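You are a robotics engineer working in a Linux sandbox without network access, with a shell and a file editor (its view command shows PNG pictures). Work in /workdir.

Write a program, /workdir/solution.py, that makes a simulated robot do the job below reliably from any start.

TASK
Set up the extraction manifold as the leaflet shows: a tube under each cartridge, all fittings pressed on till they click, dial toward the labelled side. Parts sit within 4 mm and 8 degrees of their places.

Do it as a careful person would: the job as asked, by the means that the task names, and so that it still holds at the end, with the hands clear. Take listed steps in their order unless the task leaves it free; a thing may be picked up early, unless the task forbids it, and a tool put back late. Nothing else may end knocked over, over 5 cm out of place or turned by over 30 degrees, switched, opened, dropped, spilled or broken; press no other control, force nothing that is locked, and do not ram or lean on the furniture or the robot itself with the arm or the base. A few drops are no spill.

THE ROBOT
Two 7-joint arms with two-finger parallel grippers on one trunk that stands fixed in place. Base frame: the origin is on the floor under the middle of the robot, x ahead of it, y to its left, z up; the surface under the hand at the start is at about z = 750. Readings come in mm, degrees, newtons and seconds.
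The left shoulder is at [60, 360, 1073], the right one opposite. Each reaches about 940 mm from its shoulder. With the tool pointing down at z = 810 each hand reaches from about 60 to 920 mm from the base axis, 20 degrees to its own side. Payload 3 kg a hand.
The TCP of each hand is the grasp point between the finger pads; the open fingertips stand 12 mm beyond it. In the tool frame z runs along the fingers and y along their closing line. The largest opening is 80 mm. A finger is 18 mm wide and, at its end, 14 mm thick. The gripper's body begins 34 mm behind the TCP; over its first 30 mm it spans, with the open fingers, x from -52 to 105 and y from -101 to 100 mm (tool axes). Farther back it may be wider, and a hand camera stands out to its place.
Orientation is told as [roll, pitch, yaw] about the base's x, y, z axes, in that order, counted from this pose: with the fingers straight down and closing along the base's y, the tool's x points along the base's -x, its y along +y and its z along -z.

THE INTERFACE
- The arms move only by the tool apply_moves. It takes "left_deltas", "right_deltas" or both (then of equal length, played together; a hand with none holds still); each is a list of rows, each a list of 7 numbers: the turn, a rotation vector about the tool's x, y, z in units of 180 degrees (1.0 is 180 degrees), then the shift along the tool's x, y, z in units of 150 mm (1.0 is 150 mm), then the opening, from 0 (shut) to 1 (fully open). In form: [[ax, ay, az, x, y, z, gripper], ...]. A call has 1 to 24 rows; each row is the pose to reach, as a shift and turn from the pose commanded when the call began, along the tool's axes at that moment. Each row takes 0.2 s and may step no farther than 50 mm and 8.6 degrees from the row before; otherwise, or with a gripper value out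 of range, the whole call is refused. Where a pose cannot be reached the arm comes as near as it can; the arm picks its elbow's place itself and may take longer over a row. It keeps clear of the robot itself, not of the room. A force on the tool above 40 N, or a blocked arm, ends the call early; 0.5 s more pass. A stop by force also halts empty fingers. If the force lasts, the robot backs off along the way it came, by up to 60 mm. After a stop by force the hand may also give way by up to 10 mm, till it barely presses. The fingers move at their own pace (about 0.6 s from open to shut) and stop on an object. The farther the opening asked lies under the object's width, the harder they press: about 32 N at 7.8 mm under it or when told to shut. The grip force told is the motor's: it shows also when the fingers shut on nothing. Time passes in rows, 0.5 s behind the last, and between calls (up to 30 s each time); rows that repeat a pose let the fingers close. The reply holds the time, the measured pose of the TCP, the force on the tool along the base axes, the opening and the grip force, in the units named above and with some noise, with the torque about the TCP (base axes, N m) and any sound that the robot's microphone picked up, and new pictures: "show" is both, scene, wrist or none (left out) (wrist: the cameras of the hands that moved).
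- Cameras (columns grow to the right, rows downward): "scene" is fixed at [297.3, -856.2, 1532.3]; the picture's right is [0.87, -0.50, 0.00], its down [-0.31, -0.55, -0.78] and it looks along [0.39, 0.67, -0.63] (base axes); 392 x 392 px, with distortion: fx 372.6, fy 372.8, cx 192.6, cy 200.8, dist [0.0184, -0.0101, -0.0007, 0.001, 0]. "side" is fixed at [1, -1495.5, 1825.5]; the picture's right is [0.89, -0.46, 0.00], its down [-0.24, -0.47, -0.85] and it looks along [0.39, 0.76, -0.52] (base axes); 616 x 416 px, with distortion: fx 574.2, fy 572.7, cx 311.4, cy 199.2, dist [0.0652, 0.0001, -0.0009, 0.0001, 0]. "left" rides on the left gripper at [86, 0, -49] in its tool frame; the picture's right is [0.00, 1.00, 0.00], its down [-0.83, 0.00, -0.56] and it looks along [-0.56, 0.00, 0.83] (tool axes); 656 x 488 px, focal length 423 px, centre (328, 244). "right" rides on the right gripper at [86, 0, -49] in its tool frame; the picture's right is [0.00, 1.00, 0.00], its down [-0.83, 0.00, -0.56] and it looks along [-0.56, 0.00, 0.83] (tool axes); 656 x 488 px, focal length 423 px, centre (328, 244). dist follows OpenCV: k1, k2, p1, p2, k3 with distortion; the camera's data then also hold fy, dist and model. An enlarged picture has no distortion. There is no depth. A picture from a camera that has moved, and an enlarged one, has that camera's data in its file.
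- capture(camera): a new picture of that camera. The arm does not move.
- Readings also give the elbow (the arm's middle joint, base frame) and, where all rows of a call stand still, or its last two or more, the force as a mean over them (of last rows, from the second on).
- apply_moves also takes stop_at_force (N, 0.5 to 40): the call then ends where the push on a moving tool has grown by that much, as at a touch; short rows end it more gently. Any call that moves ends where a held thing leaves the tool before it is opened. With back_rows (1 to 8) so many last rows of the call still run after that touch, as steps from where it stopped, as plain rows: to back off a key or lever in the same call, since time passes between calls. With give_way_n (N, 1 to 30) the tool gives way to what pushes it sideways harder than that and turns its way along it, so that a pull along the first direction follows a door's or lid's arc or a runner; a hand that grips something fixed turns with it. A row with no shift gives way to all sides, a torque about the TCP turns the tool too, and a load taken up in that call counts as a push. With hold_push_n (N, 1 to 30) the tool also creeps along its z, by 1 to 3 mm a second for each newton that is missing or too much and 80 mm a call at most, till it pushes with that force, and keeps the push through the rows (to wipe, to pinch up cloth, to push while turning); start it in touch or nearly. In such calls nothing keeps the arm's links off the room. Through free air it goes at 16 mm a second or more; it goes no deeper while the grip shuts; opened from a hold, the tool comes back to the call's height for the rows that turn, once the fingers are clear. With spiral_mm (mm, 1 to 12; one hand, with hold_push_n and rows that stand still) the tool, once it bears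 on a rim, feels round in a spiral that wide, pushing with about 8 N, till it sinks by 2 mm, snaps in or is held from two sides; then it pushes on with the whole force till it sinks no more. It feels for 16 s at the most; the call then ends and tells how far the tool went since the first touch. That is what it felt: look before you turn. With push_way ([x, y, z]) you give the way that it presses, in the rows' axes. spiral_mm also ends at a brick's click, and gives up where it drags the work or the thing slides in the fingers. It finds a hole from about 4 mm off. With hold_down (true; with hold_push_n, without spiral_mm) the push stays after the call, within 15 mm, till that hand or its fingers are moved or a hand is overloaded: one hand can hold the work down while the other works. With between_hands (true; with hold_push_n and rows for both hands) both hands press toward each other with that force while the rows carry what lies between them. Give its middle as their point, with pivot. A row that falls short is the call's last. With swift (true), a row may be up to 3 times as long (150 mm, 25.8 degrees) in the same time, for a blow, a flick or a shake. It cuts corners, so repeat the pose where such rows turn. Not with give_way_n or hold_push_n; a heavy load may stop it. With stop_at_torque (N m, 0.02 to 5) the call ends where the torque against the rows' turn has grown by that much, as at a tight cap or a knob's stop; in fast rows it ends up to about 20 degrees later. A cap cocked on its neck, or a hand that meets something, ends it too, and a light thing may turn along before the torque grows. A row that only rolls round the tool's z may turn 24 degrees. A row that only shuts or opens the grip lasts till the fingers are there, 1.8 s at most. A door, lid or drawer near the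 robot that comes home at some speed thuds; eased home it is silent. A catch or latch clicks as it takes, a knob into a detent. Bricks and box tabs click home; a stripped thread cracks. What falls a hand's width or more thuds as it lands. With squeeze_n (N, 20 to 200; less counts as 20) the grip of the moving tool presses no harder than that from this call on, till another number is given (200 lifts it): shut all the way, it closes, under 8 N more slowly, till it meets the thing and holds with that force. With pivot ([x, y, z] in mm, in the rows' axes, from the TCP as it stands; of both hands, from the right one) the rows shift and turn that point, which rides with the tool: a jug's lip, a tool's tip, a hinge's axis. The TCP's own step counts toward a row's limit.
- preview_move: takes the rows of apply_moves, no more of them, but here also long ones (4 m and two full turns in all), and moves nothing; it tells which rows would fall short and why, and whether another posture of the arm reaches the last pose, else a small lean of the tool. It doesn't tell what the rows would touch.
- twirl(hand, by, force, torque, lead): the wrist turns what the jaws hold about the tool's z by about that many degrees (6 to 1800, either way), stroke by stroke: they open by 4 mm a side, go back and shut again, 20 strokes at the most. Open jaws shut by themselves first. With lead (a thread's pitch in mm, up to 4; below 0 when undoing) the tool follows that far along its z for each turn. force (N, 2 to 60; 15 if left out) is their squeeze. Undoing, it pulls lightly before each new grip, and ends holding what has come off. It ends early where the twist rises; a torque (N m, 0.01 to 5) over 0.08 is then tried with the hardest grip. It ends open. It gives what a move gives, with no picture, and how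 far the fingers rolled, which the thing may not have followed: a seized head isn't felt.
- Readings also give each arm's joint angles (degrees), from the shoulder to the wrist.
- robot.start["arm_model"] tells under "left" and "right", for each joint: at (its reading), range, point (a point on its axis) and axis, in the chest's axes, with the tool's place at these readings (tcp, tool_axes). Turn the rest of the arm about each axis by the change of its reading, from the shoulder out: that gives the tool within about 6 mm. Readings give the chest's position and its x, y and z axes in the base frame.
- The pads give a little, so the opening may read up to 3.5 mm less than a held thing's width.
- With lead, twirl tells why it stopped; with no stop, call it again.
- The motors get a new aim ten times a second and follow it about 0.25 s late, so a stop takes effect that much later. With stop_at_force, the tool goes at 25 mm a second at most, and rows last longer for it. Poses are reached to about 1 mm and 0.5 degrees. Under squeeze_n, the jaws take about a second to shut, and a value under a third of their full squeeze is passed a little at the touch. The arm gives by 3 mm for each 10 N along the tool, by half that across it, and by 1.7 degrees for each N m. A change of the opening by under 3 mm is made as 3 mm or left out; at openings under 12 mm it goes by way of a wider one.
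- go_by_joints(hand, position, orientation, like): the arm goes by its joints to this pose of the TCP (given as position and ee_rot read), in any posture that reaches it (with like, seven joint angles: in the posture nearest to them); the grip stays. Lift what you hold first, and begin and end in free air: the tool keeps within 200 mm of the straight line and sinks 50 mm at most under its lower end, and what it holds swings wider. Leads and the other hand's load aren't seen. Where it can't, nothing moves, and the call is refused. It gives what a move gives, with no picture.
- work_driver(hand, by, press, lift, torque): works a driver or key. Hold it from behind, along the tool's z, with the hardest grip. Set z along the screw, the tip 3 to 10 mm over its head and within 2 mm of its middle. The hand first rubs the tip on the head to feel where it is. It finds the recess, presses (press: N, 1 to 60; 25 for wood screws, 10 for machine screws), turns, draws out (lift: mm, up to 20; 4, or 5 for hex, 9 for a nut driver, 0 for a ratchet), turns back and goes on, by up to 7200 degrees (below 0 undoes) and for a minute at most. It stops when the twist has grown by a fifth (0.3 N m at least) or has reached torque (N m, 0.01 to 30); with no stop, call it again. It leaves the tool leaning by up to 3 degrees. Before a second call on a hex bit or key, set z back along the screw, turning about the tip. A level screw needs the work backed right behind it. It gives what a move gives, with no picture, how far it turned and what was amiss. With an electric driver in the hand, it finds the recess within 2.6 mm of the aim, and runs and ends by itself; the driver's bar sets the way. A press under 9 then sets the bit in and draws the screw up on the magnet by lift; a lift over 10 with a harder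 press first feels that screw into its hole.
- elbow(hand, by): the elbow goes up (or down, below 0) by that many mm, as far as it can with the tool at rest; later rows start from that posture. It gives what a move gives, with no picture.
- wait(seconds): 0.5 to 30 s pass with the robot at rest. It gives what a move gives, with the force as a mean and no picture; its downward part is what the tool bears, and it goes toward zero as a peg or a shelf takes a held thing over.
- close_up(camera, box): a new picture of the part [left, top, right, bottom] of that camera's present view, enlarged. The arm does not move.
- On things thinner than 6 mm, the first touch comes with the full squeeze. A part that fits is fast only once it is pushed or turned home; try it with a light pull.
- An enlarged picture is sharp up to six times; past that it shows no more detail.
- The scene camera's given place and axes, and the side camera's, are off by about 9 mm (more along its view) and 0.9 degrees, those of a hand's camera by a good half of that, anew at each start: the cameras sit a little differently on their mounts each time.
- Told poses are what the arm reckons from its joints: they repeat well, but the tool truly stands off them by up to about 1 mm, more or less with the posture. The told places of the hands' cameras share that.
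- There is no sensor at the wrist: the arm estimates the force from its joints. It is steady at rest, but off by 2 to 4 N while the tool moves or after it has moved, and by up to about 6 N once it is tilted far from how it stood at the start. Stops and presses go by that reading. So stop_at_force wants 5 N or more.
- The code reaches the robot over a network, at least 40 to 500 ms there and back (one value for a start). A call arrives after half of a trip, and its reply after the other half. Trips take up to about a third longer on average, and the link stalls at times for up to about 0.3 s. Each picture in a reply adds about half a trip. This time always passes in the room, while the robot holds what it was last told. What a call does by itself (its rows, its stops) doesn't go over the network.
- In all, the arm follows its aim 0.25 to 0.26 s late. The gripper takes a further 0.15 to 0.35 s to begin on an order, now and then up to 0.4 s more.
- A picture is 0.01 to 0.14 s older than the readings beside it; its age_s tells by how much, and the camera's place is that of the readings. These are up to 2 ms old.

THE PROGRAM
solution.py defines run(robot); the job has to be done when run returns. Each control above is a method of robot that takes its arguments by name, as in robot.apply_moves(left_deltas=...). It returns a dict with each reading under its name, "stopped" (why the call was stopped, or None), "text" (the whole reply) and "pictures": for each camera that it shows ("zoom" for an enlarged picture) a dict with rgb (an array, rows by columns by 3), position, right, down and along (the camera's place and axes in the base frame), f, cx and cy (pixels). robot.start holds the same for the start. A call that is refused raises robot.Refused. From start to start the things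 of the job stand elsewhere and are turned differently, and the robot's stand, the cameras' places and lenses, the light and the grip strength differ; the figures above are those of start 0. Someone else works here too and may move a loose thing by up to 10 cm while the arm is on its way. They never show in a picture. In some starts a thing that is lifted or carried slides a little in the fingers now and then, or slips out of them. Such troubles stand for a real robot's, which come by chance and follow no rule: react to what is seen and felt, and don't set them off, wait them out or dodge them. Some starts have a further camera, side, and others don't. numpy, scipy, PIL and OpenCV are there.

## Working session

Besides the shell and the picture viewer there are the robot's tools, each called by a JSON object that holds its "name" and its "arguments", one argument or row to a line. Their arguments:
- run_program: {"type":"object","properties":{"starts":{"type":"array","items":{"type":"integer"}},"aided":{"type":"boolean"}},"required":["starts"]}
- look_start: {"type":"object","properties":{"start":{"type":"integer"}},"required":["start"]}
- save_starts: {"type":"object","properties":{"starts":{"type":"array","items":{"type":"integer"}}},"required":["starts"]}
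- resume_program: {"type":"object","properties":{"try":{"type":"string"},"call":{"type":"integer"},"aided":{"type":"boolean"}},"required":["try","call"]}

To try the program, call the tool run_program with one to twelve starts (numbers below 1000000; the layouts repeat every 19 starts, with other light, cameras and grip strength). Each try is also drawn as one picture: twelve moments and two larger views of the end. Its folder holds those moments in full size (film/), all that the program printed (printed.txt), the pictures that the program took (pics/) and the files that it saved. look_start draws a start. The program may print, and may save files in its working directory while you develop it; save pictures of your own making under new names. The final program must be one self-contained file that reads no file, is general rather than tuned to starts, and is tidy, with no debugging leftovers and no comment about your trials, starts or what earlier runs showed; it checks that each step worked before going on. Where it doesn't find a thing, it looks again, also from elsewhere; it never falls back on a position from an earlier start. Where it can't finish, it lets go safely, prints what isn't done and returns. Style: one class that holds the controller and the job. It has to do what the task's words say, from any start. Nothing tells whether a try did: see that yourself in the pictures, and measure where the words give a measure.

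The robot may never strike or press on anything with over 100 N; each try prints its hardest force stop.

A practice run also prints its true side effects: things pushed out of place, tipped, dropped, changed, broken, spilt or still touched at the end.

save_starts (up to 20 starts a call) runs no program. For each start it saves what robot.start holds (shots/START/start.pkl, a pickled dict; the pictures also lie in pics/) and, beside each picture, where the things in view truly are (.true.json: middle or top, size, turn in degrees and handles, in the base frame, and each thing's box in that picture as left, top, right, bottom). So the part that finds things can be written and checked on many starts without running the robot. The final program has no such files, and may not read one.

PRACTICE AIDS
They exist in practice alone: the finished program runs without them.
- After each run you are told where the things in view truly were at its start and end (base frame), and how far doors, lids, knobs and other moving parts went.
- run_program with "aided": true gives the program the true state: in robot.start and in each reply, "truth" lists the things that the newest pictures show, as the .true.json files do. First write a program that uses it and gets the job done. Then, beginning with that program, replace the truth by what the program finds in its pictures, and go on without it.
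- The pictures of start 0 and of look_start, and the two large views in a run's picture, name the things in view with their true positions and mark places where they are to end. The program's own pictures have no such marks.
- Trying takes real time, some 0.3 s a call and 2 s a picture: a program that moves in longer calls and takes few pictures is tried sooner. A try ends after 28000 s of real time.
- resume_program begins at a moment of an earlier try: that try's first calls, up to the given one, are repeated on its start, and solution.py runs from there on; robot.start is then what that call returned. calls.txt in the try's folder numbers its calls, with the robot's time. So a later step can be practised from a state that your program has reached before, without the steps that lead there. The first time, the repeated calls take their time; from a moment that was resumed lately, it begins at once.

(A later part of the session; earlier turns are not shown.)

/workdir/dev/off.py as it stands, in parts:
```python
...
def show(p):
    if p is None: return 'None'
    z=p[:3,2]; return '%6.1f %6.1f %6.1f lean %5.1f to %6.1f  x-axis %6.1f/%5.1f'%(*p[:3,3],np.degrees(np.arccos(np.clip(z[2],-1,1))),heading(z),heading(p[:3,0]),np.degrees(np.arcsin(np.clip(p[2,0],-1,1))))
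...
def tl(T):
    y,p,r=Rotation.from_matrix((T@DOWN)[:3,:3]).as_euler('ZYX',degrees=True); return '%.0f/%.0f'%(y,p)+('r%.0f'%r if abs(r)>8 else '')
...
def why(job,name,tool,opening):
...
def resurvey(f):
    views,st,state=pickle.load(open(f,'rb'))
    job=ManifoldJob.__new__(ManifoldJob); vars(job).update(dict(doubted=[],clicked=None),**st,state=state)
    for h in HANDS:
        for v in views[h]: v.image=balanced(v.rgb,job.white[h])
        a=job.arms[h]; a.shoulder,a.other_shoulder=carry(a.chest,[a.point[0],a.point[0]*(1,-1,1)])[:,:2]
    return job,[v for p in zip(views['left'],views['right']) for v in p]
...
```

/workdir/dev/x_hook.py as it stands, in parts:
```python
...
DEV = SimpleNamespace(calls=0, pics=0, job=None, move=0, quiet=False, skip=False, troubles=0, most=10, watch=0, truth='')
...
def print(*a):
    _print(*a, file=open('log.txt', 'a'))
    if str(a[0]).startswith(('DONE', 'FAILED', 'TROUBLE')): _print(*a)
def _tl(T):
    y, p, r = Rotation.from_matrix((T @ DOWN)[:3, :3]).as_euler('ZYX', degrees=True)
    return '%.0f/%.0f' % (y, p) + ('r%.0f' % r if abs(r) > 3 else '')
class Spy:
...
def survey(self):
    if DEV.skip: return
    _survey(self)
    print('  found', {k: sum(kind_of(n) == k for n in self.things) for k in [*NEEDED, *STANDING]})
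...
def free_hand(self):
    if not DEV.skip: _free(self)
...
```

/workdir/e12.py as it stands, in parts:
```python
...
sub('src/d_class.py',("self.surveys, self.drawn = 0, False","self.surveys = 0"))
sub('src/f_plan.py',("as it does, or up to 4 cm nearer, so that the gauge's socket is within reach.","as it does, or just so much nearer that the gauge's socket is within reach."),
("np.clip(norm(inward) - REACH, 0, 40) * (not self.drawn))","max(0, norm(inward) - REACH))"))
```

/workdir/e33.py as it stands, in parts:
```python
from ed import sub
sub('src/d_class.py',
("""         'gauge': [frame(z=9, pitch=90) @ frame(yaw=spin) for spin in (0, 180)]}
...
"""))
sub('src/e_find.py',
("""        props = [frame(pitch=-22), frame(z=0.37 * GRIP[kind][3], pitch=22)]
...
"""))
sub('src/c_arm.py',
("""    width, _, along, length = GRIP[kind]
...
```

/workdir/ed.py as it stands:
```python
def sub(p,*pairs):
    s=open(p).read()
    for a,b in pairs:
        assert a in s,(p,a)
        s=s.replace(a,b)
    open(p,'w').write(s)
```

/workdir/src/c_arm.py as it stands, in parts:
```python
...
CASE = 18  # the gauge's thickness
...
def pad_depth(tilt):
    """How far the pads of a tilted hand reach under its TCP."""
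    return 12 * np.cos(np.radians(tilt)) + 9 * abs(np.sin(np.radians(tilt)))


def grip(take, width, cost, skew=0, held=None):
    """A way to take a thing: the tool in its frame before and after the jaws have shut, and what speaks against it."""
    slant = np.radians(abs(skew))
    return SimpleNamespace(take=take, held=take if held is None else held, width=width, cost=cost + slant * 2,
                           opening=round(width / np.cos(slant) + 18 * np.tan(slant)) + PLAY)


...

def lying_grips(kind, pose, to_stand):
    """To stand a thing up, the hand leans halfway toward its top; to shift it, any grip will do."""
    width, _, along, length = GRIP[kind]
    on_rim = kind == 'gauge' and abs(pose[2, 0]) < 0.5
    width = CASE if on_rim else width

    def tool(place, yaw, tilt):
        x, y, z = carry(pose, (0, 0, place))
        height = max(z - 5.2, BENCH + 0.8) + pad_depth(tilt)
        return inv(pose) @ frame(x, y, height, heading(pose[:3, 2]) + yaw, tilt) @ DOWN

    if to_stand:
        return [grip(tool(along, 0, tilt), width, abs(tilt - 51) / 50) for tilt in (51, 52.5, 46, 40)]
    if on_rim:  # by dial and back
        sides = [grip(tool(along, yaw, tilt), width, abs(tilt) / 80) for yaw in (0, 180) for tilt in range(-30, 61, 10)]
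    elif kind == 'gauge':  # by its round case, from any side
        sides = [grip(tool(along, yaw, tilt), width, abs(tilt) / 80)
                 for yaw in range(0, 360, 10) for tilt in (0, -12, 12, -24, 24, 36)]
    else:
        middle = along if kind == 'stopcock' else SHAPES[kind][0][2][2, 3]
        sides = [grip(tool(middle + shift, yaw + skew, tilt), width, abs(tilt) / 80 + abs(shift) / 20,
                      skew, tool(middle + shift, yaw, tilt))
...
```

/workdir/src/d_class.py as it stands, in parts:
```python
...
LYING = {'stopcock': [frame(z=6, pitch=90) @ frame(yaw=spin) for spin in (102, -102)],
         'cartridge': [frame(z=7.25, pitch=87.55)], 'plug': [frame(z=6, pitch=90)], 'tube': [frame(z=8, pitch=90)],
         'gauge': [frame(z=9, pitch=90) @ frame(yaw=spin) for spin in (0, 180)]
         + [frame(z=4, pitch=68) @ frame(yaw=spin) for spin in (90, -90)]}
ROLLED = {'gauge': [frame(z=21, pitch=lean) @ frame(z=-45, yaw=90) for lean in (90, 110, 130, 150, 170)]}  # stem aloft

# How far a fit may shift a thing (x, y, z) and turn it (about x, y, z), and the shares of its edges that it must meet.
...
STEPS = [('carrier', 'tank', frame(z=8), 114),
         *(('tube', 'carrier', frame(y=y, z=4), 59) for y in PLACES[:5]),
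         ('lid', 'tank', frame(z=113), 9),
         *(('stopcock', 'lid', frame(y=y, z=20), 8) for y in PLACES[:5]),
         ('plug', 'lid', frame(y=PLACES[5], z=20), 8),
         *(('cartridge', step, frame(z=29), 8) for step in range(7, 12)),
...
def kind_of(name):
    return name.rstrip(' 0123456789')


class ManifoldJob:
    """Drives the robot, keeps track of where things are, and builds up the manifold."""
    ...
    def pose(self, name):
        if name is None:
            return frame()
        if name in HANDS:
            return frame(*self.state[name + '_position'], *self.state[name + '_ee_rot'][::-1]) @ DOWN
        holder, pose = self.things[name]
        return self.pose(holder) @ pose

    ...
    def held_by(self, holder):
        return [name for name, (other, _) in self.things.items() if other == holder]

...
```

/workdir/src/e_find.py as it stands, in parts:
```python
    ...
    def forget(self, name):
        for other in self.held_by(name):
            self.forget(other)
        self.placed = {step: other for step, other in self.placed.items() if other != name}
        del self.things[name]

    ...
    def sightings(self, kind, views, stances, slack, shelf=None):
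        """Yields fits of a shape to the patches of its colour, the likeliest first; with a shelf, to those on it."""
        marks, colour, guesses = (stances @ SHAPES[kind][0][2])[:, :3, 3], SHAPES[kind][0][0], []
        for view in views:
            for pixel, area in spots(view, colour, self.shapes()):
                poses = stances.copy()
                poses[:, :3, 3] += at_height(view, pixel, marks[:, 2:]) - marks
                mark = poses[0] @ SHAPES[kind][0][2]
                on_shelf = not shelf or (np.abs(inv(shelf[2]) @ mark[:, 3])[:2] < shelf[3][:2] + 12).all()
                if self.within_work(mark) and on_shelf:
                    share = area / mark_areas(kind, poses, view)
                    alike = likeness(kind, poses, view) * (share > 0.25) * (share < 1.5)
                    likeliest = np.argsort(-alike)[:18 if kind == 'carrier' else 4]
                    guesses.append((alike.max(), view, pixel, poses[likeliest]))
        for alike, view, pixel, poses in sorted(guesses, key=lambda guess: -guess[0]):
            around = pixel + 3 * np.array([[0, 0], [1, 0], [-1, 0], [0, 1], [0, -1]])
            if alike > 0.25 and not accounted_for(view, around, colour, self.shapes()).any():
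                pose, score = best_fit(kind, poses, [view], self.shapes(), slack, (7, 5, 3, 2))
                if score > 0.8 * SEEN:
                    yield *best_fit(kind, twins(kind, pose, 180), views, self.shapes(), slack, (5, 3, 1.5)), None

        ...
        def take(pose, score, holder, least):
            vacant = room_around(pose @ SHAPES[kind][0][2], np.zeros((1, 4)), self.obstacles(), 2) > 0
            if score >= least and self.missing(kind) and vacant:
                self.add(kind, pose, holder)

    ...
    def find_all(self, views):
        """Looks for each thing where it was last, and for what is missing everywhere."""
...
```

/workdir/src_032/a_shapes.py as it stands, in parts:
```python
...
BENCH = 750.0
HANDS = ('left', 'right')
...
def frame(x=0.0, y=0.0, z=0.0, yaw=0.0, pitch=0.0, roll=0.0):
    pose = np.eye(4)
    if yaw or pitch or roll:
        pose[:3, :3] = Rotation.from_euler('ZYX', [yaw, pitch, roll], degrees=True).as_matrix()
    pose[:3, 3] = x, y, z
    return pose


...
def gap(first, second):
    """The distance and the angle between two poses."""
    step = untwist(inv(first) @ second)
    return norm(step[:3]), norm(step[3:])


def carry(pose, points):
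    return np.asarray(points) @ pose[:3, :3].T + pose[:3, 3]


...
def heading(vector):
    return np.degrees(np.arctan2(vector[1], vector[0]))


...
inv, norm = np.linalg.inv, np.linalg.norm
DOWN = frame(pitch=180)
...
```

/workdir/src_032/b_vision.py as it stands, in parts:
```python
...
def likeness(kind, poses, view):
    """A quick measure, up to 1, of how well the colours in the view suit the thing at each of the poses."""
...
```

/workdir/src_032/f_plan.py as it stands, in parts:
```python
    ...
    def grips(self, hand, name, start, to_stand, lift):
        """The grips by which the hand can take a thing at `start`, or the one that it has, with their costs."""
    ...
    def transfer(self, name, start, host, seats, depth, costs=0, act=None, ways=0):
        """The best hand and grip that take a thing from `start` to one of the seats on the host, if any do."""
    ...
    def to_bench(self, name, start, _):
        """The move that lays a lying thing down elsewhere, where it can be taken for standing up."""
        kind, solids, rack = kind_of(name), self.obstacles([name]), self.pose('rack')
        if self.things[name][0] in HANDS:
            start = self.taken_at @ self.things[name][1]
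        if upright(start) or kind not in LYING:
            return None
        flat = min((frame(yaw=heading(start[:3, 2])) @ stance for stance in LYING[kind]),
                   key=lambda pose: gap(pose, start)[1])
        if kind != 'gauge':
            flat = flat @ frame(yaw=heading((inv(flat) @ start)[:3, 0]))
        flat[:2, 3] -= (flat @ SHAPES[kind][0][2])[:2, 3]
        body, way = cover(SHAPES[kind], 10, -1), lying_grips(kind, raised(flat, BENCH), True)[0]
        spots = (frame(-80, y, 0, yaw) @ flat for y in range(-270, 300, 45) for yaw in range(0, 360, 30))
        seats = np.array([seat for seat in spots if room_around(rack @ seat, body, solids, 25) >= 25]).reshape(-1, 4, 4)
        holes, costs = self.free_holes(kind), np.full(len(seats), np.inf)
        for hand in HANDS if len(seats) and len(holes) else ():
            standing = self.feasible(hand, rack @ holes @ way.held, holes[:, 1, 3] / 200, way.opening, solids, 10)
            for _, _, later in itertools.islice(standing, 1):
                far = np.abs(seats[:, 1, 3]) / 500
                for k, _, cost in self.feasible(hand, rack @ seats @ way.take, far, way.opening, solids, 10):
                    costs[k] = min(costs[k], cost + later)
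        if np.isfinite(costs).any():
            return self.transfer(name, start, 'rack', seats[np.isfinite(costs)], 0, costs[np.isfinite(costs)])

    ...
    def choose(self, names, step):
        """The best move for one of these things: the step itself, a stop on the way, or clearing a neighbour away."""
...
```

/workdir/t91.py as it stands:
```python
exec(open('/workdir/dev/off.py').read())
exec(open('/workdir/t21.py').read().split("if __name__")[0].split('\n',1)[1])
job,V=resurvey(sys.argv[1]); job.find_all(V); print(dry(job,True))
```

```bash
cd /workdir && cat > e34.py <<'EOF'
from ed import sub
sub('src/e_find.py',
("""                    alike = likeness(kind, poses, view) * (share > 0.25) * (share < 1.5)
                    likeliest = np.argsort(-alike)[:18 if kind == 'carrier' else 4]
""","""                    alike = likeness(kind, poses, view) * (share > 0.25) * (share < (3.5 if kind == 'gauge' else 1.5))
                    likeliest = np.argsort(-alike)[:18 if kind in ('carrier', 'gauge') else 4]
"""))
sub('src/c_arm.py',
("""    on_rim = kind == 'gauge' and abs(pose[2, 0]) < 0.5
    width = CASE if on_rim else width

    def tool(place, yaw, tilt):
        x, y, z = carry(pose, (0, 0, place))
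        height = max(z - 5.2, BENCH + 0.8) + pad_depth(tilt)
        return inv(pose) @ frame(x, y, height, heading(pose[:3, 2]) + yaw, tilt) @ DOWN
""","""    width, ahead = (CASE, np.cross(pose[:3, 0], (0, 0, pose[2, 1]))) if on_rim(kind, pose) else (width, pose[:3, 2])

    def tool(place, yaw, tilt):
        x, y, z = carry(pose, (0, 0, place))
        height = max(z - 5.2, BENCH + 0.8) + pad_depth(tilt)
        return inv(pose) @ frame(x, y, height, heading(ahead) + yaw, tilt) @ DOWN
"""),
("    if on_rim:  #","    if on_rim(kind, pose):  #"),
("""def lying_grips(""","""def on_rim(kind, pose):
    return kind == 'gauge' and abs(pose[2, 0]) < 0.5


def lying_grips("""))
sub('src/d_class.py',
("""ROLLED = {'gauge': [frame(z=21, pitch=lean) @ frame(z=-45, yaw=90) for lean in (90, 110, 130, 150, 170)]}  # stem aloft
""","""ROLLED = {'gauge': [frame(z=21, pitch=lean) @ frame(z=-45, yaw=spin)  # on its rim, with the stem in the air
                    for lean in (105, 85, 125, 145, 168) for spin in (90, -90)]}
"""))
sub('src/f_plan.py',
("""        flat = min((frame(yaw=heading(start[:3, 2])) @ stance for stance in LYING[kind]),
                   key=lambda pose: gap(pose, start)[1])
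""","""        stances = ROLLED[kind][:2] if on_rim(kind, start) and start[2, 2] < -0.7 else LYING[kind]  # in two goes
        flat = min((frame(yaw=heading(start[:3, 2])) @ each for each in stances), key=lambda pose: gap(pose, start)[1])
"""))
EOF
python e34.py && export OMP_NUM_THREADS=1 && python - <<'EOF'
exec(open('/workdir/dev/off.py').read())
for s in LYING['gauge'][2:]+ROLLED['gauge']: print(heading(s[:3,2]),heading(np.cross(s[:3,0],(0,0,s[2,1]))))
EOF
(for s in 0574 0590 0608 0626; do python n10.py runs/032_start216/survey$s.pkl gauge 0 1 | tail -1; done) & 
cd /workdir; for s in 0644 0662 0680; do python n10.py runs/032_start216/survey$s.pkl gauge 0 1 | tail -1; done; wait; sed -n 1,40p t21.py
```

```text
0.0 -4.765827017584314e-15
0.0 4.765827017584314e-15
0.0 3.292752502210958e-15
0.0 -3.292752502210958e-15
0.0 -1.108814422449975e-15
0.0 1.108814422449975e-15
0.0 7.297164879253923e-15
0.0 -7.297164879253923e-15
0.0 1.0421431477175054e-14
0.0 -1.0421431477175054e-14
0.0 1.244420772270485e-14
0.0 -1.244420772270485e-14
gauge 1   33.8  -55.6   64.2 lean 168.0 to  101.8  x-axis   12.8/  0.2
gauge 1   33.8  -54.9   63.9 lean 167.8 to  104.0  x-axis   12.9/ -0.2
gauge 1   34.0  -55.0   64.7 lean 168.3 to  102.5  x-axis   12.7/  0.0
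gauge 1   34.0  -55.3   64.3 lean 168.0 to  102.0  x-axis   12.9/  0.2
gauge 1   33.5  -55.2   64.3 lean 168.2 to  102.1  x-axis   12.6/  0.1
gauge 1   33.6  -54.9   64.2 lean 168.4 to  102.1  x-axis   12.3/  0.0
gauge 1   33.8  -55.1   64.0 lean 167.9 to  104.1  x-axis   12.3/ -0.4
exec(open('/workdir/dev/off.py').read())
def tl(T):
    y,p,r=Rotation.from_matrix((T@DOWN)[:3,:3]).as_euler('ZYX',degrees=True); return '%.0f/%.0f'%(y,p)+('r%.0f'%r if abs(r)>8 else '')
def dry(job,verbose):
    out=[]; rng=np.random.default_rng(0)
    while len(job.placed)<len(STEPS) and len(out)<70:
        step=len(job.placed)
        kind,host,seat,depth=STEPS[step]
        host=job.placed.get(host,host)
        try: m=job.plan((kind,host,seat,depth))
        except RuntimeError as e:
            if job.held_by(job.working): out.append('FAIL held '+str(e)); break
            left=[n for n in job.things if kind_of(n)==kind and n not in job.placed.values()]
            out.append('FAIL '+str(e)+' '+show(inv(job.pose('rack'))@job.pose(left[0]))[:42])
            job.things[left[0]]=(host,seat); job.placed[step]=left[0]; continue
        a=job.pose(m.name)@m.grip.take; b=job.pose(m.host)@m.seat@m.grip.held; job.working=m.hand; tag=''
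        if m.way.any():
            n=m.act.args[0]; job.things[m.name]=(m.hand,inv(m.grip.held)); job.spent.append(b)
            y,p,r=Rotation.from_matrix((b@DOWN)[:3,:3]).as_euler('ZYX',degrees=True)
            job.state=dict(job.state); job.state[m.hand+'_position']=raised(b,100)[:3,3]; job.state[m.hand+'_ee_rot']=[r,p,y]; job.state[m.hand+'_opening']=m.grip.width-1
            p=job.pose(n); o=min(strokes(kind_of(n),p),key=lambda e:norm(e[0][:3,3]-(job.pose('rack')@m.seat)[:3,3])+norm(e[1]-m.way))[2]
            job.note(n,frame(*(o-carry(p,(0,0,GRIP[kind_of(n)][3]/2)))[:2])@p); tag=' PUSH %s %.0f,%.0f'%(n[:2],*m.way[:2])
        elif m.name=='tank': tag=' DRAW %.0f'%gap(job.pose('tank'),job.pose('rack')@m.seat)[0]; job.note('tank',job.pose('rack')@m.seat); job.drawn=True
        elif not m.depth: job.note(m.name,job.pose('rack')@m.seat)
        else: job.things[m.name]=(m.host,m.seat)
        fin=m.host!='rack'
        if fin: job.placed[step]=m.name
        out.append('%s%s %s %s>%s%s %.1f%s'%(m.name[:2],m.name[-1] if m.name[-1].isdigit() else '',m.hand[0].upper(),tl(a),tl(b),'' if fin else ' @%.0f,%.0f'%tuple(m.seat[:2,3]),m.cost,tag))
    return len(out),' | '.join(out if verbose else [o for o in out if any(k in o for k in('FAIL','PUSH','DRAW','ga1')) or float(o.split()[-1])>4])
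if __name__=='__main__':
  for s in map(int,sys.argv[1:]):
    job=ManifoldJob(SimpleNamespace(start=pickle.load(open(f'dev/sv{s}.pkl','rb'))[1])); job.things=pickle.load(open(f'dev/th{s}.pkl','rb'))
    t0=time.time(); r=dry(job,len(sys.argv)<3)
    print(s,'rack %.0f,%.0f'%tuple(job.pose('rack')[:2,3]),'t %.0f'%(time.time()-t0),*r,flush=True)
```

```bash
cd /workdir && export OMP_NUM_THREADS=1 && time python t91.py runs/032_start216/survey0574.pkl; cat dev/x_hook.py | head -90; cat mk.sh
```

```text
(1, 'FAIL no gauge can be reached   33.8  -54.9   63.9 lean 167.8 to  104.0 ')

# ================= development hook
import sys, pickle, base64, zlib, time, traceback
from PIL import Image
np.set_printoptions(suppress=True, precision=1, linewidth=200)
DEV = SimpleNamespace(calls=0, pics=0, job=None, move=0, quiet=False, skip=False, troubles=0, most=10, watch=0, truth='')
_print = print
def print(*a):
    _print(*a, file=open('log.txt', 'a'))
    if str(a[0]).startswith(('DONE', 'FAILED', 'TROUBLE')): _print(*a)
def _tl(T):
    y, p, r = Rotation.from_matrix((T @ DOWN)[:3, :3]).as_euler('ZYX', degrees=True)
    return '%.0f/%.0f' % (y, p) + ('r%.0f' % r if abs(r) > 3 else '')
class Spy:
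    def __init__(self, robot):
        self.robot, self.start, self.Refused = robot, robot.start, robot.Refused
    def __getattr__(self, what):
        def call(**kw):
            try: r = getattr(self.robot, what)(**kw)
            except self.Refused as e:
                print('      refused', what, str(e)[:100], np.array(kw.get('like', 0))); raise
            DEV.calls += 1
            if what in ('capture', 'close_up', 'preview_move'): return r
            hand = kw.get('hand') or ('left' if 'left_deltas' in kw else 'right')
            opts = {k: v for k, v in kw.items() if 'deltas' not in k and k not in ('hand', 'position', 'orientation', 'like')}
            extra = {k: v for k, v in r.items() if not k.startswith(('left', 'right', 'chest', 'stopped')) and k not in ('pictures', 'text', 'time_s', 'stopped', 'truth')}
            if DEV.watch and what == 'go_by_joints' or DEV.watch > 1:
                Image.fromarray(self.robot.close_up(camera='scene', box=[96, 96, 330, 330])['pictures']['zoom']['rgb']).save('w%03d.jpg' % DEV.calls)
            if what == 'go_by_joints': print('      joints', np.array(r[hand + '_joint angles']), 'asked', np.array(kw['like']))
            if abs(r[hand + '_ft_force'][2]) > 3.9: extra['T'] = r[hand + '_torque']
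            print('   #%d t%.0f %s %s n%d %s p%s F%s o%.1f g%.0f %s %s' % (DEV.calls, r['time_s'], hand[0], what[:5], len(kw.get(hand + '_deltas', ())), opts or '', np.array(r[hand + '_position']),
                  np.array(r[hand + '_ft_force']), r[hand + '_opening'], r[hand + '_grip_force'], (r['stopped'] or '').replace('the force on the tool changed by as much as was asked', 'FORCE').replace('; the commanded pose is now the measured one', '')[:150], extra or ''))
            if DEV.truth:
                t = self.robot.capture(camera='scene')['truth']
                print('      truth', [(e['name'][-9:], *np.round(e['centre'], 1).tolist()) for e in (t['things'] if isinstance(t, dict) else t) if DEV.truth in e['name']])
            if 'hold_push_n' in kw or 'click' in r['text'] or 'thud' in r['text']: print('TEXT', repr([l for l in r['text'].split('\n') if not l.startswith(('left', 'right', 'chest', 'time_s'))]))
            return r
        return call
_fit = fit
def fit(kind, pose, views, others, slack, reaches=(4, 2, 1.2, 1.2), axes=None):
    p, sc = _fit(kind, pose, views, others, slack, reaches, axes)
    record(kind, pose, p, sc, views, others, slack, reaches, axes)
    return p, sc
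def record(kind, pose, p, sc, views, others, slack, reaches=(4, 2, 1.2, 1.2), axes=None):
    if hasattr(views[-1], 'fits') and not DEV.quiet:
        views = views[-1:]
        views[0].fits.append(dict(kind=kind, before=pose, pose=p, score=sc, others=others, slack=slack, reaches=reaches, axes=axes))
        print('  fit v%d %s %.2f d%s r%s' % (views[0].number, kind, sc, p[:3, 3] - pose[:3, 3], untwist(p @ inv(pose))[3:]))
        pickle.dump({k: v for k, v in vars(views[0]).items() if k not in ('image', 'rgb')}, open('v%03d.pkl' % views[0].number, 'wb'))
_best_fit = best_fit
def best_fit(kind, poses, *how):
    DEV.quiet = True
    p, sc = _best_fit(kind, poses, *how)
    DEV.quiet = False
    record(kind, poses[0], p, sc, *how)
    return p, sc
def report(self, trouble):
    print('TROUBLE step %d call %d' % (len(self.placed), DEV.calls), str(trouble)[:110])
    if type(trouble) is not RuntimeError: print('TROUBLE is', repr(trouble)[:100], traceback.format_exc().splitlines()[-6:-1])
    DEV.troubles += 1
    if DEV.troubles > DEV.most: raise KeyboardInterrupt('too many')
ManifoldJob.report = report
_survey = ManifoldJob.survey
def survey(self):
    if DEV.skip: return
    _survey(self)
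    print('  found', {k: sum(kind_of(n) == k for n in self.things) for k in [*NEEDED, *STANDING]})
ManifoldJob.survey = survey
_free = ManifoldJob.free_hand
def free_hand(self):
    if not DEV.skip: _free(self)
ManifoldJob.free_hand = free_hand
_overview = ManifoldJob.overview
def overview(self):
    views = _overview(self)
    if self.surveys:
        pickle.dump(({h: [SimpleNamespace(**{k: x for k, x in vars(v).items() if k != 'image'}) for v in views[h]] for h in HANDS},
                     {k: v for k, v in vars(self).items() if k not in ('robot', 'state')}, {k: v for k, v in self.state.items() if k != 'pictures'}), open('survey%04d.pkl' % DEV.calls, 'wb'))
    return views
ManifoldJob.overview = overview
_look = ManifoldJob.look
def look(self, hand, points=None):
    v = _look(self, hand, points)
    if points is not None:
        v.fits, v.number, v.white, v.tool = [], DEV.calls, self.white[hand], self.pose(hand)
        Image.fromarray(v.rgb).save('v%03d.jpg' % v.number, quality=95, subsampling=0)
    return v
ManifoldJob.look = look
_plan = ManifoldJob.plan
def plan(self, step):
#!/bin/bash
# mk.sh [state.pkl] : development build
cd /workdir; cat src/*.py dev/${HOOK:-x_hook.py} > solution.py
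python - "$1" <<'P'
import sys,base64,zlib
f=sys.argv[1]
open('/workdir/solution.py','a').write('RESUME = %r\n'%(base64.b64encode(zlib.compress(open(f,'rb').read())).decode() if f else ''))
P
python -m py_compile solution.py
real	0m9.451s
user	0m9.391s
sys	0m0.052s
```

```bash
cd /workdir && export OMP_NUM_THREADS=1 && cat > n15.py <<'EOF'
exec(open('/workdir/dev/off.py').read())
job,V=resurvey(sys.argv[1]); job.find_all(V)
n='gauge 1'; p=job.pose(n)
print(show(job.pose('rack')))
for w in lying_grips('gauge',p,False): print(why(job,n,p@w.take,w.opening))
for h in HANDS: print(h,[(tl(p@w.take),round(c,1)) for w,c in job.grips(h,n,p,False,10)])
EOF
python n15.py runs/032_start216/survey0574.pkl; sed -n 90,140p dev/x_hook.py
```

```text
 612.7  -65.5  750.0 lean   0.0 to  -10.7  x-axis    0.1/ -0.0
103/20 l0 r1 g2:tank 2.9 g2:lid 0.1
103/30 l1 r1
103/40 l1 r1 g1:rack 2.8 g3:rack -1.0
103/50 l1 r1 g1:rack 0.6 g3:rack -1.0
103/60 l1 r1 g1:rack -1.0 g3:rack -1.0
-77/-30 l1 r1
-77/-20 l1 r1
-77/50 l0 r1 g3:tank -1.0 g3:carrier 1.6 g3:tube 1 -1.0 g4:tank -40.9 g4:lid -23.9 g4:tube 1 -0.5 g4:tube 2 -1.9 g4:tube 3 2.8 g4:cartridge 2 -5.7 g4:cartridge 3 1.3 g4:cartridge 4 -13.0 g4:cartridge 5 -3.1 g4:stopcock 1 -15.9 g4:stopcock 2 -7.3 g4:stopcock 3 -6.1 g4:stopcock 4 -3.4
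-77/60 l0 r1 g3:tank -1.0 g3:carrier 0.3 g3:tube 1 -1.0 g4:tank -51.7 g4:lid -31.4 g4:carrier -17.7 g4:tube 1 -1.7 g4:tube 2 -4.5 g4:tube 3 -7.5 g4:tube 4 -0.3 g4:tube 5 3.7 g4:cartridge 3 -11.9 g4:cartridge 4 -12.8 g4:cartridge 5 -0.2 g4:stopcock 1 -11.1 g4:stopcock 2 -17.4 g4:stopcock 3 -3.2 g4:stopcock 5 -16.9 g4:plug 1 1.9
left [('-77/-20', np.float64(0.7)), ('-77/-30', np.float64(1.3)), ('103/30', np.float64(1.6))]
right [('103/30', np.float64(1.0)), ('-77/-20', np.float64(1.2)), ('-77/-30', np.float64(2.2))]
def plan(self, step):
    DEV.skip = False
    st = {k: v for k, v in vars(self).items() if k not in ('robot', 'state')}
    pickle.dump((DEV.calls, st), open('state%04d.pkl' % DEV.calls, 'wb'))
    m = _plan(self, step)
    print('MOVE call %d t%.0f step %d: %s %s %s>%s to %s %s cost %.1f %s' % (DEV.calls, self.state['time_s'], len(self.placed), m.name, m.hand, _tl(self.pose(m.name) @ m.grip.take),
          _tl(self.pose(m.host) @ m.seat @ m.grip.held), m.host, m.seat[:3, 3], m.cost, m.way if m.way.any() else ''))
    return m
ManifoldJob.plan = plan
def run(robot):
    job = DEV.job = ManifoldJob(Spy(robot)) if not RESUME else ManifoldJob.__new__(ManifoldJob)
    try:
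        if RESUME:
            DEV.calls, st = pickle.loads(zlib.decompress(base64.b64decode(RESUME)))
            vars(job).update(st, robot=Spy(robot), state=robot.start)
            DEV.skip = True
        job.build()
        job.finish()
        print('DONE' if len(job.placed) == len(STEPS) else 'FAILED gave up step %d' % len(job.placed), 't%.0f' % job.state['time_s'])
    except BaseException as e:
        print('FAILED step', len(job.placed), repr(e)[:200], '' if isinstance(e, KeyboardInterrupt) else traceback.format_exc().splitlines()[-6:-1])
```

```bash
cd /workdir && cat > e35.py <<'EOF'
from ed import sub
sub('src/d_class.py',
("""ROLLED = {'gauge': [frame(z=21, pitch=lean) @ frame(z=-45, yaw=spin)  # on its rim, with the stem in the air
                    for lean in (105, 85, 125, 145, 168) for spin in (90, -90)]}
""","""ROLLED = {'gauge': [frame(z=21, pitch=lean) @ frame(z=-45, yaw=90) for lean in range(88, 180, 20)]}  # stem in the air
"""))
sub('src/f_plan.py',
("""        stances = ROLLED[kind][:2] if on_rim(kind, start) and start[2, 2] < -0.7 else LYING[kind]  # in two goes
        flat = min((frame(yaw=heading(start[:3, 2])) @ each for each in stances), key=lambda pose: gap(pose, start)[1])
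""","""        flat = min((frame(yaw=heading(start[:3, 2])) @ stance for stance in LYING[kind]),
                   key=lambda pose: gap(pose, start)[1])
"""),
("""        if np.isfinite(costs).any():
            return self.transfer(name, start, 'rack', seats[np""","""        if on_rim(kind, start) and start[2, 2] < -0.6:  # with its stem on top, it is rolled over in two goes
            seats = seats @ frame(z=45, roll=45 * np.sign(flat[2, 1])) @ frame(z=-45)
        if np.isfinite(costs).any():
            return self.transfer(name, start, 'rack', seats[np"""))
EOF
python e35.py && export OMP_NUM_THREADS=1 && time python t91.py runs/032_start216/survey0574.pkl
```

```text
(4, 'ga1 L -77/-20>-76/35 @-77,-11 1.1 | ga1 L -76/-0>-76/45 @-77,34 0.5 | ga1 R 104/51>45/-17 @134,2 0.5 | ga1 R -45/8>-0/8 2.4')
real	0m12.470s
user	0m12.403s
sys	0m0.064s
```

```bash
cd /workdir && cat > dev/x_rim.py <<'EOF'
def run(robot):
    job = DEV.job = ManifoldJob(Spy(robot))
    try:
        job.survey()
        name = [n for n in job.things if kind_of(n) == 'gauge'][0]
        for lean in (68, 113, 160):
            seats = [frame(-75, y, 21, yaw) @ frame(pitch=lean) @ frame(z=-45, yaw=spin) for y in (-40, 0, 40) for yaw in (90, -90, 60, -60, 120, -120) for spin in (90, -90)]
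            for _ in range(4):
                job.things[name] = job.things[name]
                m = job.transfer(name, job.pose(name), 'rack', seats, 0)
                if not m:
                    print('TROUBLE no way to', lean); break
                print('MOVE', lean, _tl(job.pose(name) @ m.grip.take), _tl(job.pose('rack') @ m.seat @ m.grip.held))
                try:
                    if (job.held_by(m.hand) or job.take(m)) and m.act(m): break
                except RuntimeError as e:
                    print('TROUBLE set-up', lean, e); job.free_hand(); job.survey()
            print('DONE set-up', lean, np.degrees(np.arccos(job.pose(name)[2, 2])))
        job.forget(name); job.free_hand(); job.survey()
        for _ in range(10):
            print('DONE lean', np.degrees(np.arccos(job.pose(name)[2, 2])), job.things[name][0], DEV.calls)
            if job.things[name][0] == 'rack': break
            try:
                m = job.choose([name], STEPS[-1])
                print('MOVE', _tl(job.pose(name) @ m.grip.take), _tl(job.pose('rack') @ m.seat @ m.grip.held))
                (job.held_by(m.hand) or job.take(m)) and m.act(m)
            except RuntimeError as e:
                print('TROUBLE', e); job.free_hand(); job.survey()
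        job.free_hand()
    except BaseException as e:
        print('FAILED', repr(e)[:200], traceback.format_exc().splitlines()[-6:-1])
EOF
cat dev/x_hook.py dev/x_rim.py > dev/x_rim_all.py; HOOK=x_rim_all.py ./mk.sh; W=190 ./lg.sh 032_start223 308 320 | head -30; sed -n 150,296p src/d_class.py
```

```text
 #308 t592 r n3 p[ 793.9 -435.1 821.7] F[-0.3 -0.3 0.3] o25.8 g0 
 #309 t594 r n5 {F10} p[ 793.7 -435.4 796.1] F[-0.4 -1.3 1.7] o25.8 g0 
 #310 t596 r n1 {'squeeze_n': 33} p[ 794.1 -435.6 795.7] F[-1.3 -2. 1.5] o18.0 g28 
 #311 t601 r n21 sw p[ 736. -169.2 933.4] F[-1.5 -0.2 -1. ] o18.0 g28 
 fit v312 lid 0.77 d[-0.8 -0.2 -0. ] r[-0. 0.8 -0.3]
 fit v312 tank 0.39 d[ 0.4 -0. 0. ] r[-0. -0. 0.]
 #313 t602 r n2 p[ 736.3 -170.2 917. ] F[-0.8 -0.5 -0.3] o18.0 g28 
 fit v314 lid 0.77 d[0.2 0.1 0.9] r[ 0.1 -0.3 0.2]
 fit v314 tank 0.41 d[ 0.5 -0. 0. ] r[-0. -0. 0.1]
 #315 t604 r n3 p[ 736.8 -169.9 910.2] F[-0.8 -1.9 0.8] o18.0 g28 
 #316 t605 r n1 p[ 737. -170. 906.1] F[-1.2 -2.1 3.7] o18.0 g28 
 #317 t606 r n1 {'squeeze_n': 33} p[ 735.8 -169.6 904.6] F[-2.1 -0.1 2.1] o40.8 g0 stopped in row 1: the force on the tool passed its limit at 40 N (the readings are from after the stop)
 #318 t608 r n4 p[ 735.9 -169.9 949.6] F[-1.8 0.3 1.4] o40.8 g0
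 fit v319 lid 0.68 d[ 0.6 -0.3 0. ] r[-0. -0. -0.3]
MOVE call 319 t608 step 7: stopcock 4 left -133/51>-17/-39 to rack [0. 0. 5.] cost 1.2 
 #320 t614 r n20 sw p[ 249.9 -679.6 1100.3] F[ 0. -1. 1.2] o40.8 g0
                steps = [untwist(inv(starts[hand]) @ pose) for pose in part]
                rows[hand + '_deltas'] = [np.r_[step[3:] / 180, step[:3] / 150, self.opening[hand] / 80].tolist()
                                          for step in steps]
                starts[hand] = part[-1]
            if self.after(self.robot.apply_moves(**rows, **options)):
                break
        return self.state['stopped']

    def move(self, hand, goal, pace=30, **options):
        return self.play({hand: glide([self.pose(hand), goal], pace, 6)}, **options)

    def set_jaws(self, hand, opening):
        self.opening[hand] = opening
        self.play({hand: [self.pose(hand)]}, squeeze_n=SQUEEZE)
        return self.state[hand + '_opening']

    def swing(self, hand, posture, halvings=3):
        """Goes to a posture by the joints, in shorter legs where that is refused; tells why it stopped, if it did."""
        goal = chain(self.arms[hand], posture[None])[2][0]
        yaw, pitch, roll = Rotation.from_matrix((goal @ DOWN)[:3, :3]).as_euler('ZYX', degrees=True)
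        try:
            return self.after(self.robot.go_by_joints(hand=hand, position=goal[:3, 3].tolist(),
                                                      orientation=[roll, pitch, yaw], like=posture.tolist()))
        except self.robot.Refused as refusal:
            if not halvings:
                return str(refusal)
            halfway = (self.joints(hand) + posture) / 2
            return self.swing(hand, halfway, halvings - 1) or self.swing(hand, posture, halvings - 1)

    def body(self, hand):
        """Balls that cover the hand and what it holds, in the tool frame."""
        loads = [cover(moved(self.things[name][1], SHAPES[kind_of(name)]), 12) for name in self.held_by(hand)]
        return loads + hand_balls(round(max(self.opening[hand], self.state[hand + '_opening'])))

    def column(self, hand, tool, posture, heights):
        """The tool pose at each height, drawn toward the shoulder as far as the reach asks, and its postures."""
        arm, pulls = self.arms[hand], (0, 15, 30, 50, 80, 120, -40, -80)
        inward = unit(arm.shoulder - tool[:2, 3])
        tools = np.array([frame(*inward * np.clip(pull, -rise, rise), rise) @ tool
                          for rise in np.maximum(0, heights - tool[2, 3]) for pull in pulls])
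        joints, reached = nearest_postures(arm, tools, [posture] * len(tools))
        reached = reached.reshape(len(heights), len(pulls))
        chosen = np.maximum.accumulate((reached.argmax(1) + len(pulls) * np.arange(len(heights))) * reached.any(1))
        return tools[chosen], joints[chosen]

    def way(self, hand, start, goal, posture, lowest, margin):
        """Tool poses up from the start, across as low as is clear, and down to the goal; also the postures across."""
        def clear(corners):
            places, axes, tools = chain(arm, filled_in(arm, corners))
            return all(room_at(*each, body, solids, margin) >= margin for each in zip(tools, places, axes))

        arm, body, solids = self.arms[hand], self.body(hand), self.obstacles()
        heights = np.arange(min(start[2, 3], goal[2, 3]), 1230, 15)
        ups, firsts = self.column(hand, start, self.joints(hand), heights)
        downs, lasts = self.column(hand, goal, posture, heights)
        for k in np.flatnonzero(heights >= lowest):
            corners = straight_legs(arm, firsts[k], lasts[k]) if self.held_by(hand) else np.array([firsts[k], lasts[k]])
            if clear(corners):
                break
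        if self.held_by(hand):
            self.keep_from_edge(arm, corners, firsts[:k + 1], lasts[:k + 1], clear)
        across = chain(arm, filled_in(arm, corners))[2]
        up = [start, *ups[ups[:, 2, 3] < across[0, 2, 3] + 3][:k + 1]]
        down = [goal, *downs[downs[:, 2, 3] < across[-1, 2, 3] + 3][:k + 1]]
        return up, [up[-1], *across[1:-1], down[-1]], down[::-1], corners

    def keep_from_edge(self, arm, corners, firsts, lasts, clear):
        """Moves the corners of a load's way down and in, so that the load would not bounce off the bench if it fell."""
        def risk(postures):
            x, _, z = carry(inv(self.pose('rack')), chain(arm, postures)[2][:, :3, 3]).T
            return np.where(x < 10, z / np.maximum(x - EDGE, 20), np.inf)

        shifts = np.array([frame(x, 0, z) for x in range(0, 100, 30) for z in range(-150, 31, 15)])
        for k in [*range(1, len(corners) - 1), 0, len(corners) - 1] * 2:
            if 0 < k < len(corners) - 1:
                tools = shifts @ chain(arm, corners[k:k + 1])[2]
                options, reached = nearest_postures(arm, tools, [corners[k]] * len(tools))
                options = options[reached]
            else:
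                options = lasts if k else firsts
            risks = risk(np.vstack([options, corners[k]]))
            for option in np.argsort(risks)[:(risks < risks[-1] - 0.05).sum() * np.isfinite(risks[-1])]:
                if clear(np.vstack([corners[:k][-1:], options[option], corners[k + 1:k + 2]])):
                    corners[k] = options[option]
                    break

    def travel(self, hand, goal, lift=0):
        """Goes straight up by `lift`, then over everything to the goal; by the joints where the forearm has to twist.

        A load is carried low, straight and gently. An empty hand goes by its joints in one long swing, high up.
        """
        (posture,), _ = postures(self.arms[hand], goal[None])
        tops = [pose[2, 3] + np.abs(pose[2, :3]) @ half for *_, pose, half in self.shapes()]
        pace, high = (0.6, 0) if self.held_by(hand) else (1, min(max(tops, default=np.inf) + SWING_ROOM, 1200))
        for by_joints in (False, True):
            now = self.pose(hand)
            lowest, margin = (high, 24) if by_joints else (0, 18)
            up, across, down, corners = self.way(hand, raised(now, lift), goal, posture, lowest, margin)
            rise = (glide([now, up[0]], 30, 6) if lift else []) + glide(up, 60 * pace, 12)
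            if by_joints:
                stop = self.play({hand: rise}, swift=True)
                for corner in corners[1:]:
                    stop = stop or self.swing(hand, corner)
                stop = stop or self.play({hand: glide([self.pose(hand), *down[1:]], 60 * pace, 12)}, swift=True)
            elif np.all(np.ptp(corners[:, [2, 4]], axis=0) < (25, 35)):
                rows = rise + [up[-1]] + glide(across, 80 * pace ** 1.5, 16 * pace) + [down[0]] + glide(down, 45, 12)
                stop, lift = self.play({hand: rows}, swift=True), 0
            else:
                continue
            if stop:
                raise RuntimeError(f'the {hand} arm was stopped on its way: {stop}')
            if np.all(np.less(gap(self.pose(hand), goal), (8, 3))):
                return
        raise RuntimeError(f'the {hand} arm does not get there')

    def park(self, hand):
        if gap(self.pose(hand), PARKING[hand])[0] > 20:
            self.travel(hand, PARKING[hand])

    # ---- seeing

    def look(self, hand, points=None):
        """A picture from the hand's camera; with points, enlarged to the part that holds them."""
        if points is None:
            picture = self.robot.capture(camera=hand)['pictures'][hand]
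        else:
            whole = SimpleNamespace(pose=self.pose(hand) @ CAMERA @ self.mount[hand], focal=422.9, centre=SIZE / 2)
            pixels = np.clip(project(whole, points), 0, SIZE)
            half = SIZE / 2 * np.clip(((np.ptp(pixels, axis=0) + 44) / SIZE).max(), 1 / 6, 1)
            middle = np.clip((pixels.min(0) + pixels.max(0)) / 2, half, SIZE - half)
            part = np.r_[middle - half, middle + half].tolist()
            picture = self.robot.close_up(camera=hand, box=part)['pictures']['zoom']
        told = frame(*picture['position'])
        told[:3, :3] = Rotation.from_matrix(np.c_[picture['right'], picture['down'], picture['along']]).as_matrix()
        rgb = np.ascontiguousarray(picture['rgb'])
        white = self.white.setdefault(hand, np.median(rgb.reshape(-1, 3), 0) + 1)
        return SimpleNamespace(rgb=rgb, image=balanced(rgb, white), told=told, pose=told @ self.mount[hand],
                               focal=picture['f'], centre=np.array([picture['cx'], picture['cy']]) - 0.5,
                               hand=moved(self.pose(hand), hand_shape(self.state[hand + '_opening'])))

    def overview(self):
        """Both hands go round the bench, by another way each time; gives each one's views."""
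        views, aside = {hand: [] for hand in HANDS}, (0, (0, 50, 20), (-30, -50, 20))[self.surveys % 3]
        for stations in OVERVIEWS[:-1] if self.placed else OVERVIEWS:
            self.play({hand: glide([self.pose(hand), looking(np.add(eye, aside), (*target, BENCH))], 90, 20)
                       for hand, (eye, target) in zip(HANDS, stations)}, swift=True)
            for hand in HANDS:
```

{"name": "run_program", "arguments": {
  "starts": [216,204]
}}

```text
start 216: the program ran to its end; ended at 358 s after 207 calls; force stops 0; side effects: none; picture: runs/033_start216/film.png
truly, at the start (base frame, mm): glass manifold tank middle [720.0, -273.0, 811.0], turned -90.0 degrees; white tube carrier middle [635.0, -558.0, 805.0], turned -88.0 degrees; white manifold lid middle [750.0, -553.0, 775.0], turned -88.0 degrees; amber test tube middle [746.0, 144.0, 804.0], turned -90.0 degrees; amber test tube middle [746.0, 102.0, 804.0], turned -90.0 degrees; amber test tube middle [746.0, 60.0, 804.0], turned -90.0 degrees; amber test tube middle [746.0, 18.0, 804.0], turned -90.0 degrees; amber test tube middle [746.0, -24.0, 804.0], turned -90.0 degrees; blue stopcock middle [673.0, 233.0, 755.0], turned 140.0 degrees; green sorbent cartridge middle [553.0, -25.0, 763.0], turned -172.0 degrees; blue stopcock middle [529.0, 159.0, 755.0], turned -148.0 degrees; green sorbent cartridge middle [550.0, 225.0, 759.0], turned -41.0 degrees; blue stopcock middle [596.0, -266.0, 755.0], turned 101.0 degrees; green sorbent cartridge middle [680.0, 60.0, 792.0], turned -90.0 degrees; blue stopcock middle [613.0, -207.0, 755.0], turned 36.0 degrees; green sorbent cartridge middle [680.0, 18.0, 792.0], turned -90.0 degrees
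truly, at the end (base frame, mm): glass manifold tank middle [720.0, -273.0, 811.0], turned -90.0 degrees; white tube carrier middle [635.0, -558.0, 805.0], turned -88.0 degrees; white manifold lid middle [750.0, -553.0, 775.0], turned -88.0 degrees; amber test tube middle [746.0, 145.0, 804.0], turned -90.0 degrees; amber test tube middle [746.0, 102.0, 804.0], turned -90.0 degrees; amber test tube middle [746.0, 60.0, 804.0], turned -90.0 degrees; amber test tube middle [746.0, 18.0, 804.0], turned -90.0 degrees; amber test tube middle [746.0, -24.0, 804.0], turned -90.0 degrees; blue stopcock middle [673.0, 233.0, 755.0], turned 140.0 degrees; green sorbent cartridge middle [553.0, -25.0, 763.0], turned 170.0 degrees; blue stopcock middle [529.0, 159.0, 755.0], turned -148.0 degrees; green sorbent cartridge middle [550.0, 225.0, 759.0], turned -41.0 degrees; blue stopcock middle [596.0, -266.0, 755.0], turned 101.0 degrees; green sorbent cartridge middle [680.0, 60.0, 792.0], turned -90.0 degrees; blue stopcock middle [613.0, -207.0, 755.0], turned 36.0 degrees; green sorbent cartridge middle [680.0, 18.0, 792.0], turned -90.0 degrees
DONE set-up 68 67.698277496346
TROUBLE set-up 113 the gauge is not where it should be
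TROUBLE set-up 113 the gauge is not where it should be
TROUBLE set-up 113 the gauge is not where it should be
TROUBLE set-up 113 the gauge is not where it should be
DONE set-up 113 68.32145678800775
TROUBLE no way to 160
DONE set-up 160 68.32145678800775
DONE lean 68.02368001950813 None 185
DONE lean 0.3902529327227537 rack 205

start 204: the program ran to its end; ended at 673 s after 347 calls; force stops 0; side effects: spe stopper on the floor; picture: runs/033_start204/film.png
truly, at the start (base frame, mm): glass manifold tank middle [772.0, -151.0, 811.0], turned -92.0 degrees; white tube carrier middle [687.0, -478.0, 805.0], turned -68.0 degrees; white manifold lid middle [794.0, -435.0, 775.0], turned -68.0 degrees; amber test tube middle [796.0, 244.0, 804.0], turned -90.0 degrees; amber test tube middle [796.0, 202.0, 804.0], turned -90.0 degrees; amber test tube middle [796.0, 160.0, 804.0], turned -90.0 degrees; amber test tube middle [796.0, 118.0, 804.0], turned -90.0 degrees; amber test tube middle [796.0, 76.0, 804.0], turned -90.0 degrees; blue stopcock middle [709.0, 313.0, 755.0], turned -177.0 degrees; green sorbent cartridge middle [616.0, 250.0, 759.0], turned -106.0 degrees; blue stopcock middle [641.0, 344.0, 755.0], turned 148.0 degrees; green sorbent cartridge middle [747.0, -1.0, 759.0], turned -114.0 degrees; blue stopcock middle [655.0, -28.0, 755.0], turned -1.0 degrees; green sorbent cartridge middle [730.0, 160.0, 792.0], turned -90.0 degrees; blue stopcock middle [626.0, -172.0, 755.0], turned 46.0 degrees; green sorbent cartridge middle [730.0, 118.0, 792.0], turned -90.0 degrees
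truly, at the end (base frame, mm): glass manifold tank middle [772.0, -151.0, 811.0], turned -92.0 degrees; white tube carrier middle [687.0, -478.0, 805.0], turned -68.0 degrees; white manifold lid middle [794.0, -435.0, 775.0], turned -68.0 degrees; amber test tube middle [796.0, 244.0, 804.0], turned -90.0 degrees; amber test tube middle [796.0, 202.0, 804.0], turned -90.0 degrees; amber test tube middle [796.0, 160.0, 804.0], turned -90.0 degrees; amber test tube middle [796.0, 118.0, 804.0], turned -90.0 degrees; amber test tube middle [796.0, 76.0, 804.0], turned -90.0 degrees; blue stopcock middle [709.0, 313.0, 755.0], turned -177.0 degrees; green sorbent cartridge middle [616.0, 250.0, 759.0], turned -106.0 degrees; blue stopcock middle [641.0, 344.0, 755.0], turned 148.0 degrees; green sorbent cartridge middle [747.0, -1.0, 759.0], turned -114.0 degrees; blue stopcock middle [655.0, -28.0, 755.0], turned -1.0 degrees; green sorbent cartridge middle [730.0, 160.0, 792.0], turned -90.0 degrees; blue stopcock middle [626.0, -172.0, 755.0], turned 46.0 degrees; green sorbent cartridge middle [730.0, 118.0, 792.0], turned -90.0 degrees
DONE set-up 68 67.74158365903685
TROUBLE set-up 113 the gauge is not where it should be
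TROUBLE set-up 113 the gauge is not where it should be
TROUBLE set-up 113 the gauge is not where it should be
TROUBLE set-up 113 the gauge is not where it should be
DONE set-up 113 67.97299379499916
TROUBLE set-up 160 the gauge is not where it should be
TROUBLE set-up 160 the gauge is not where it should be
TROUBLE set-up 160 the gauge is not where it should be
TROUBLE set-up 160 the gauge is not where it should be
DONE set-up 160 68.0256551500265
DONE lean 68.04196169459406 None 324
DONE lean 0.4034847511909795 rack 345
```

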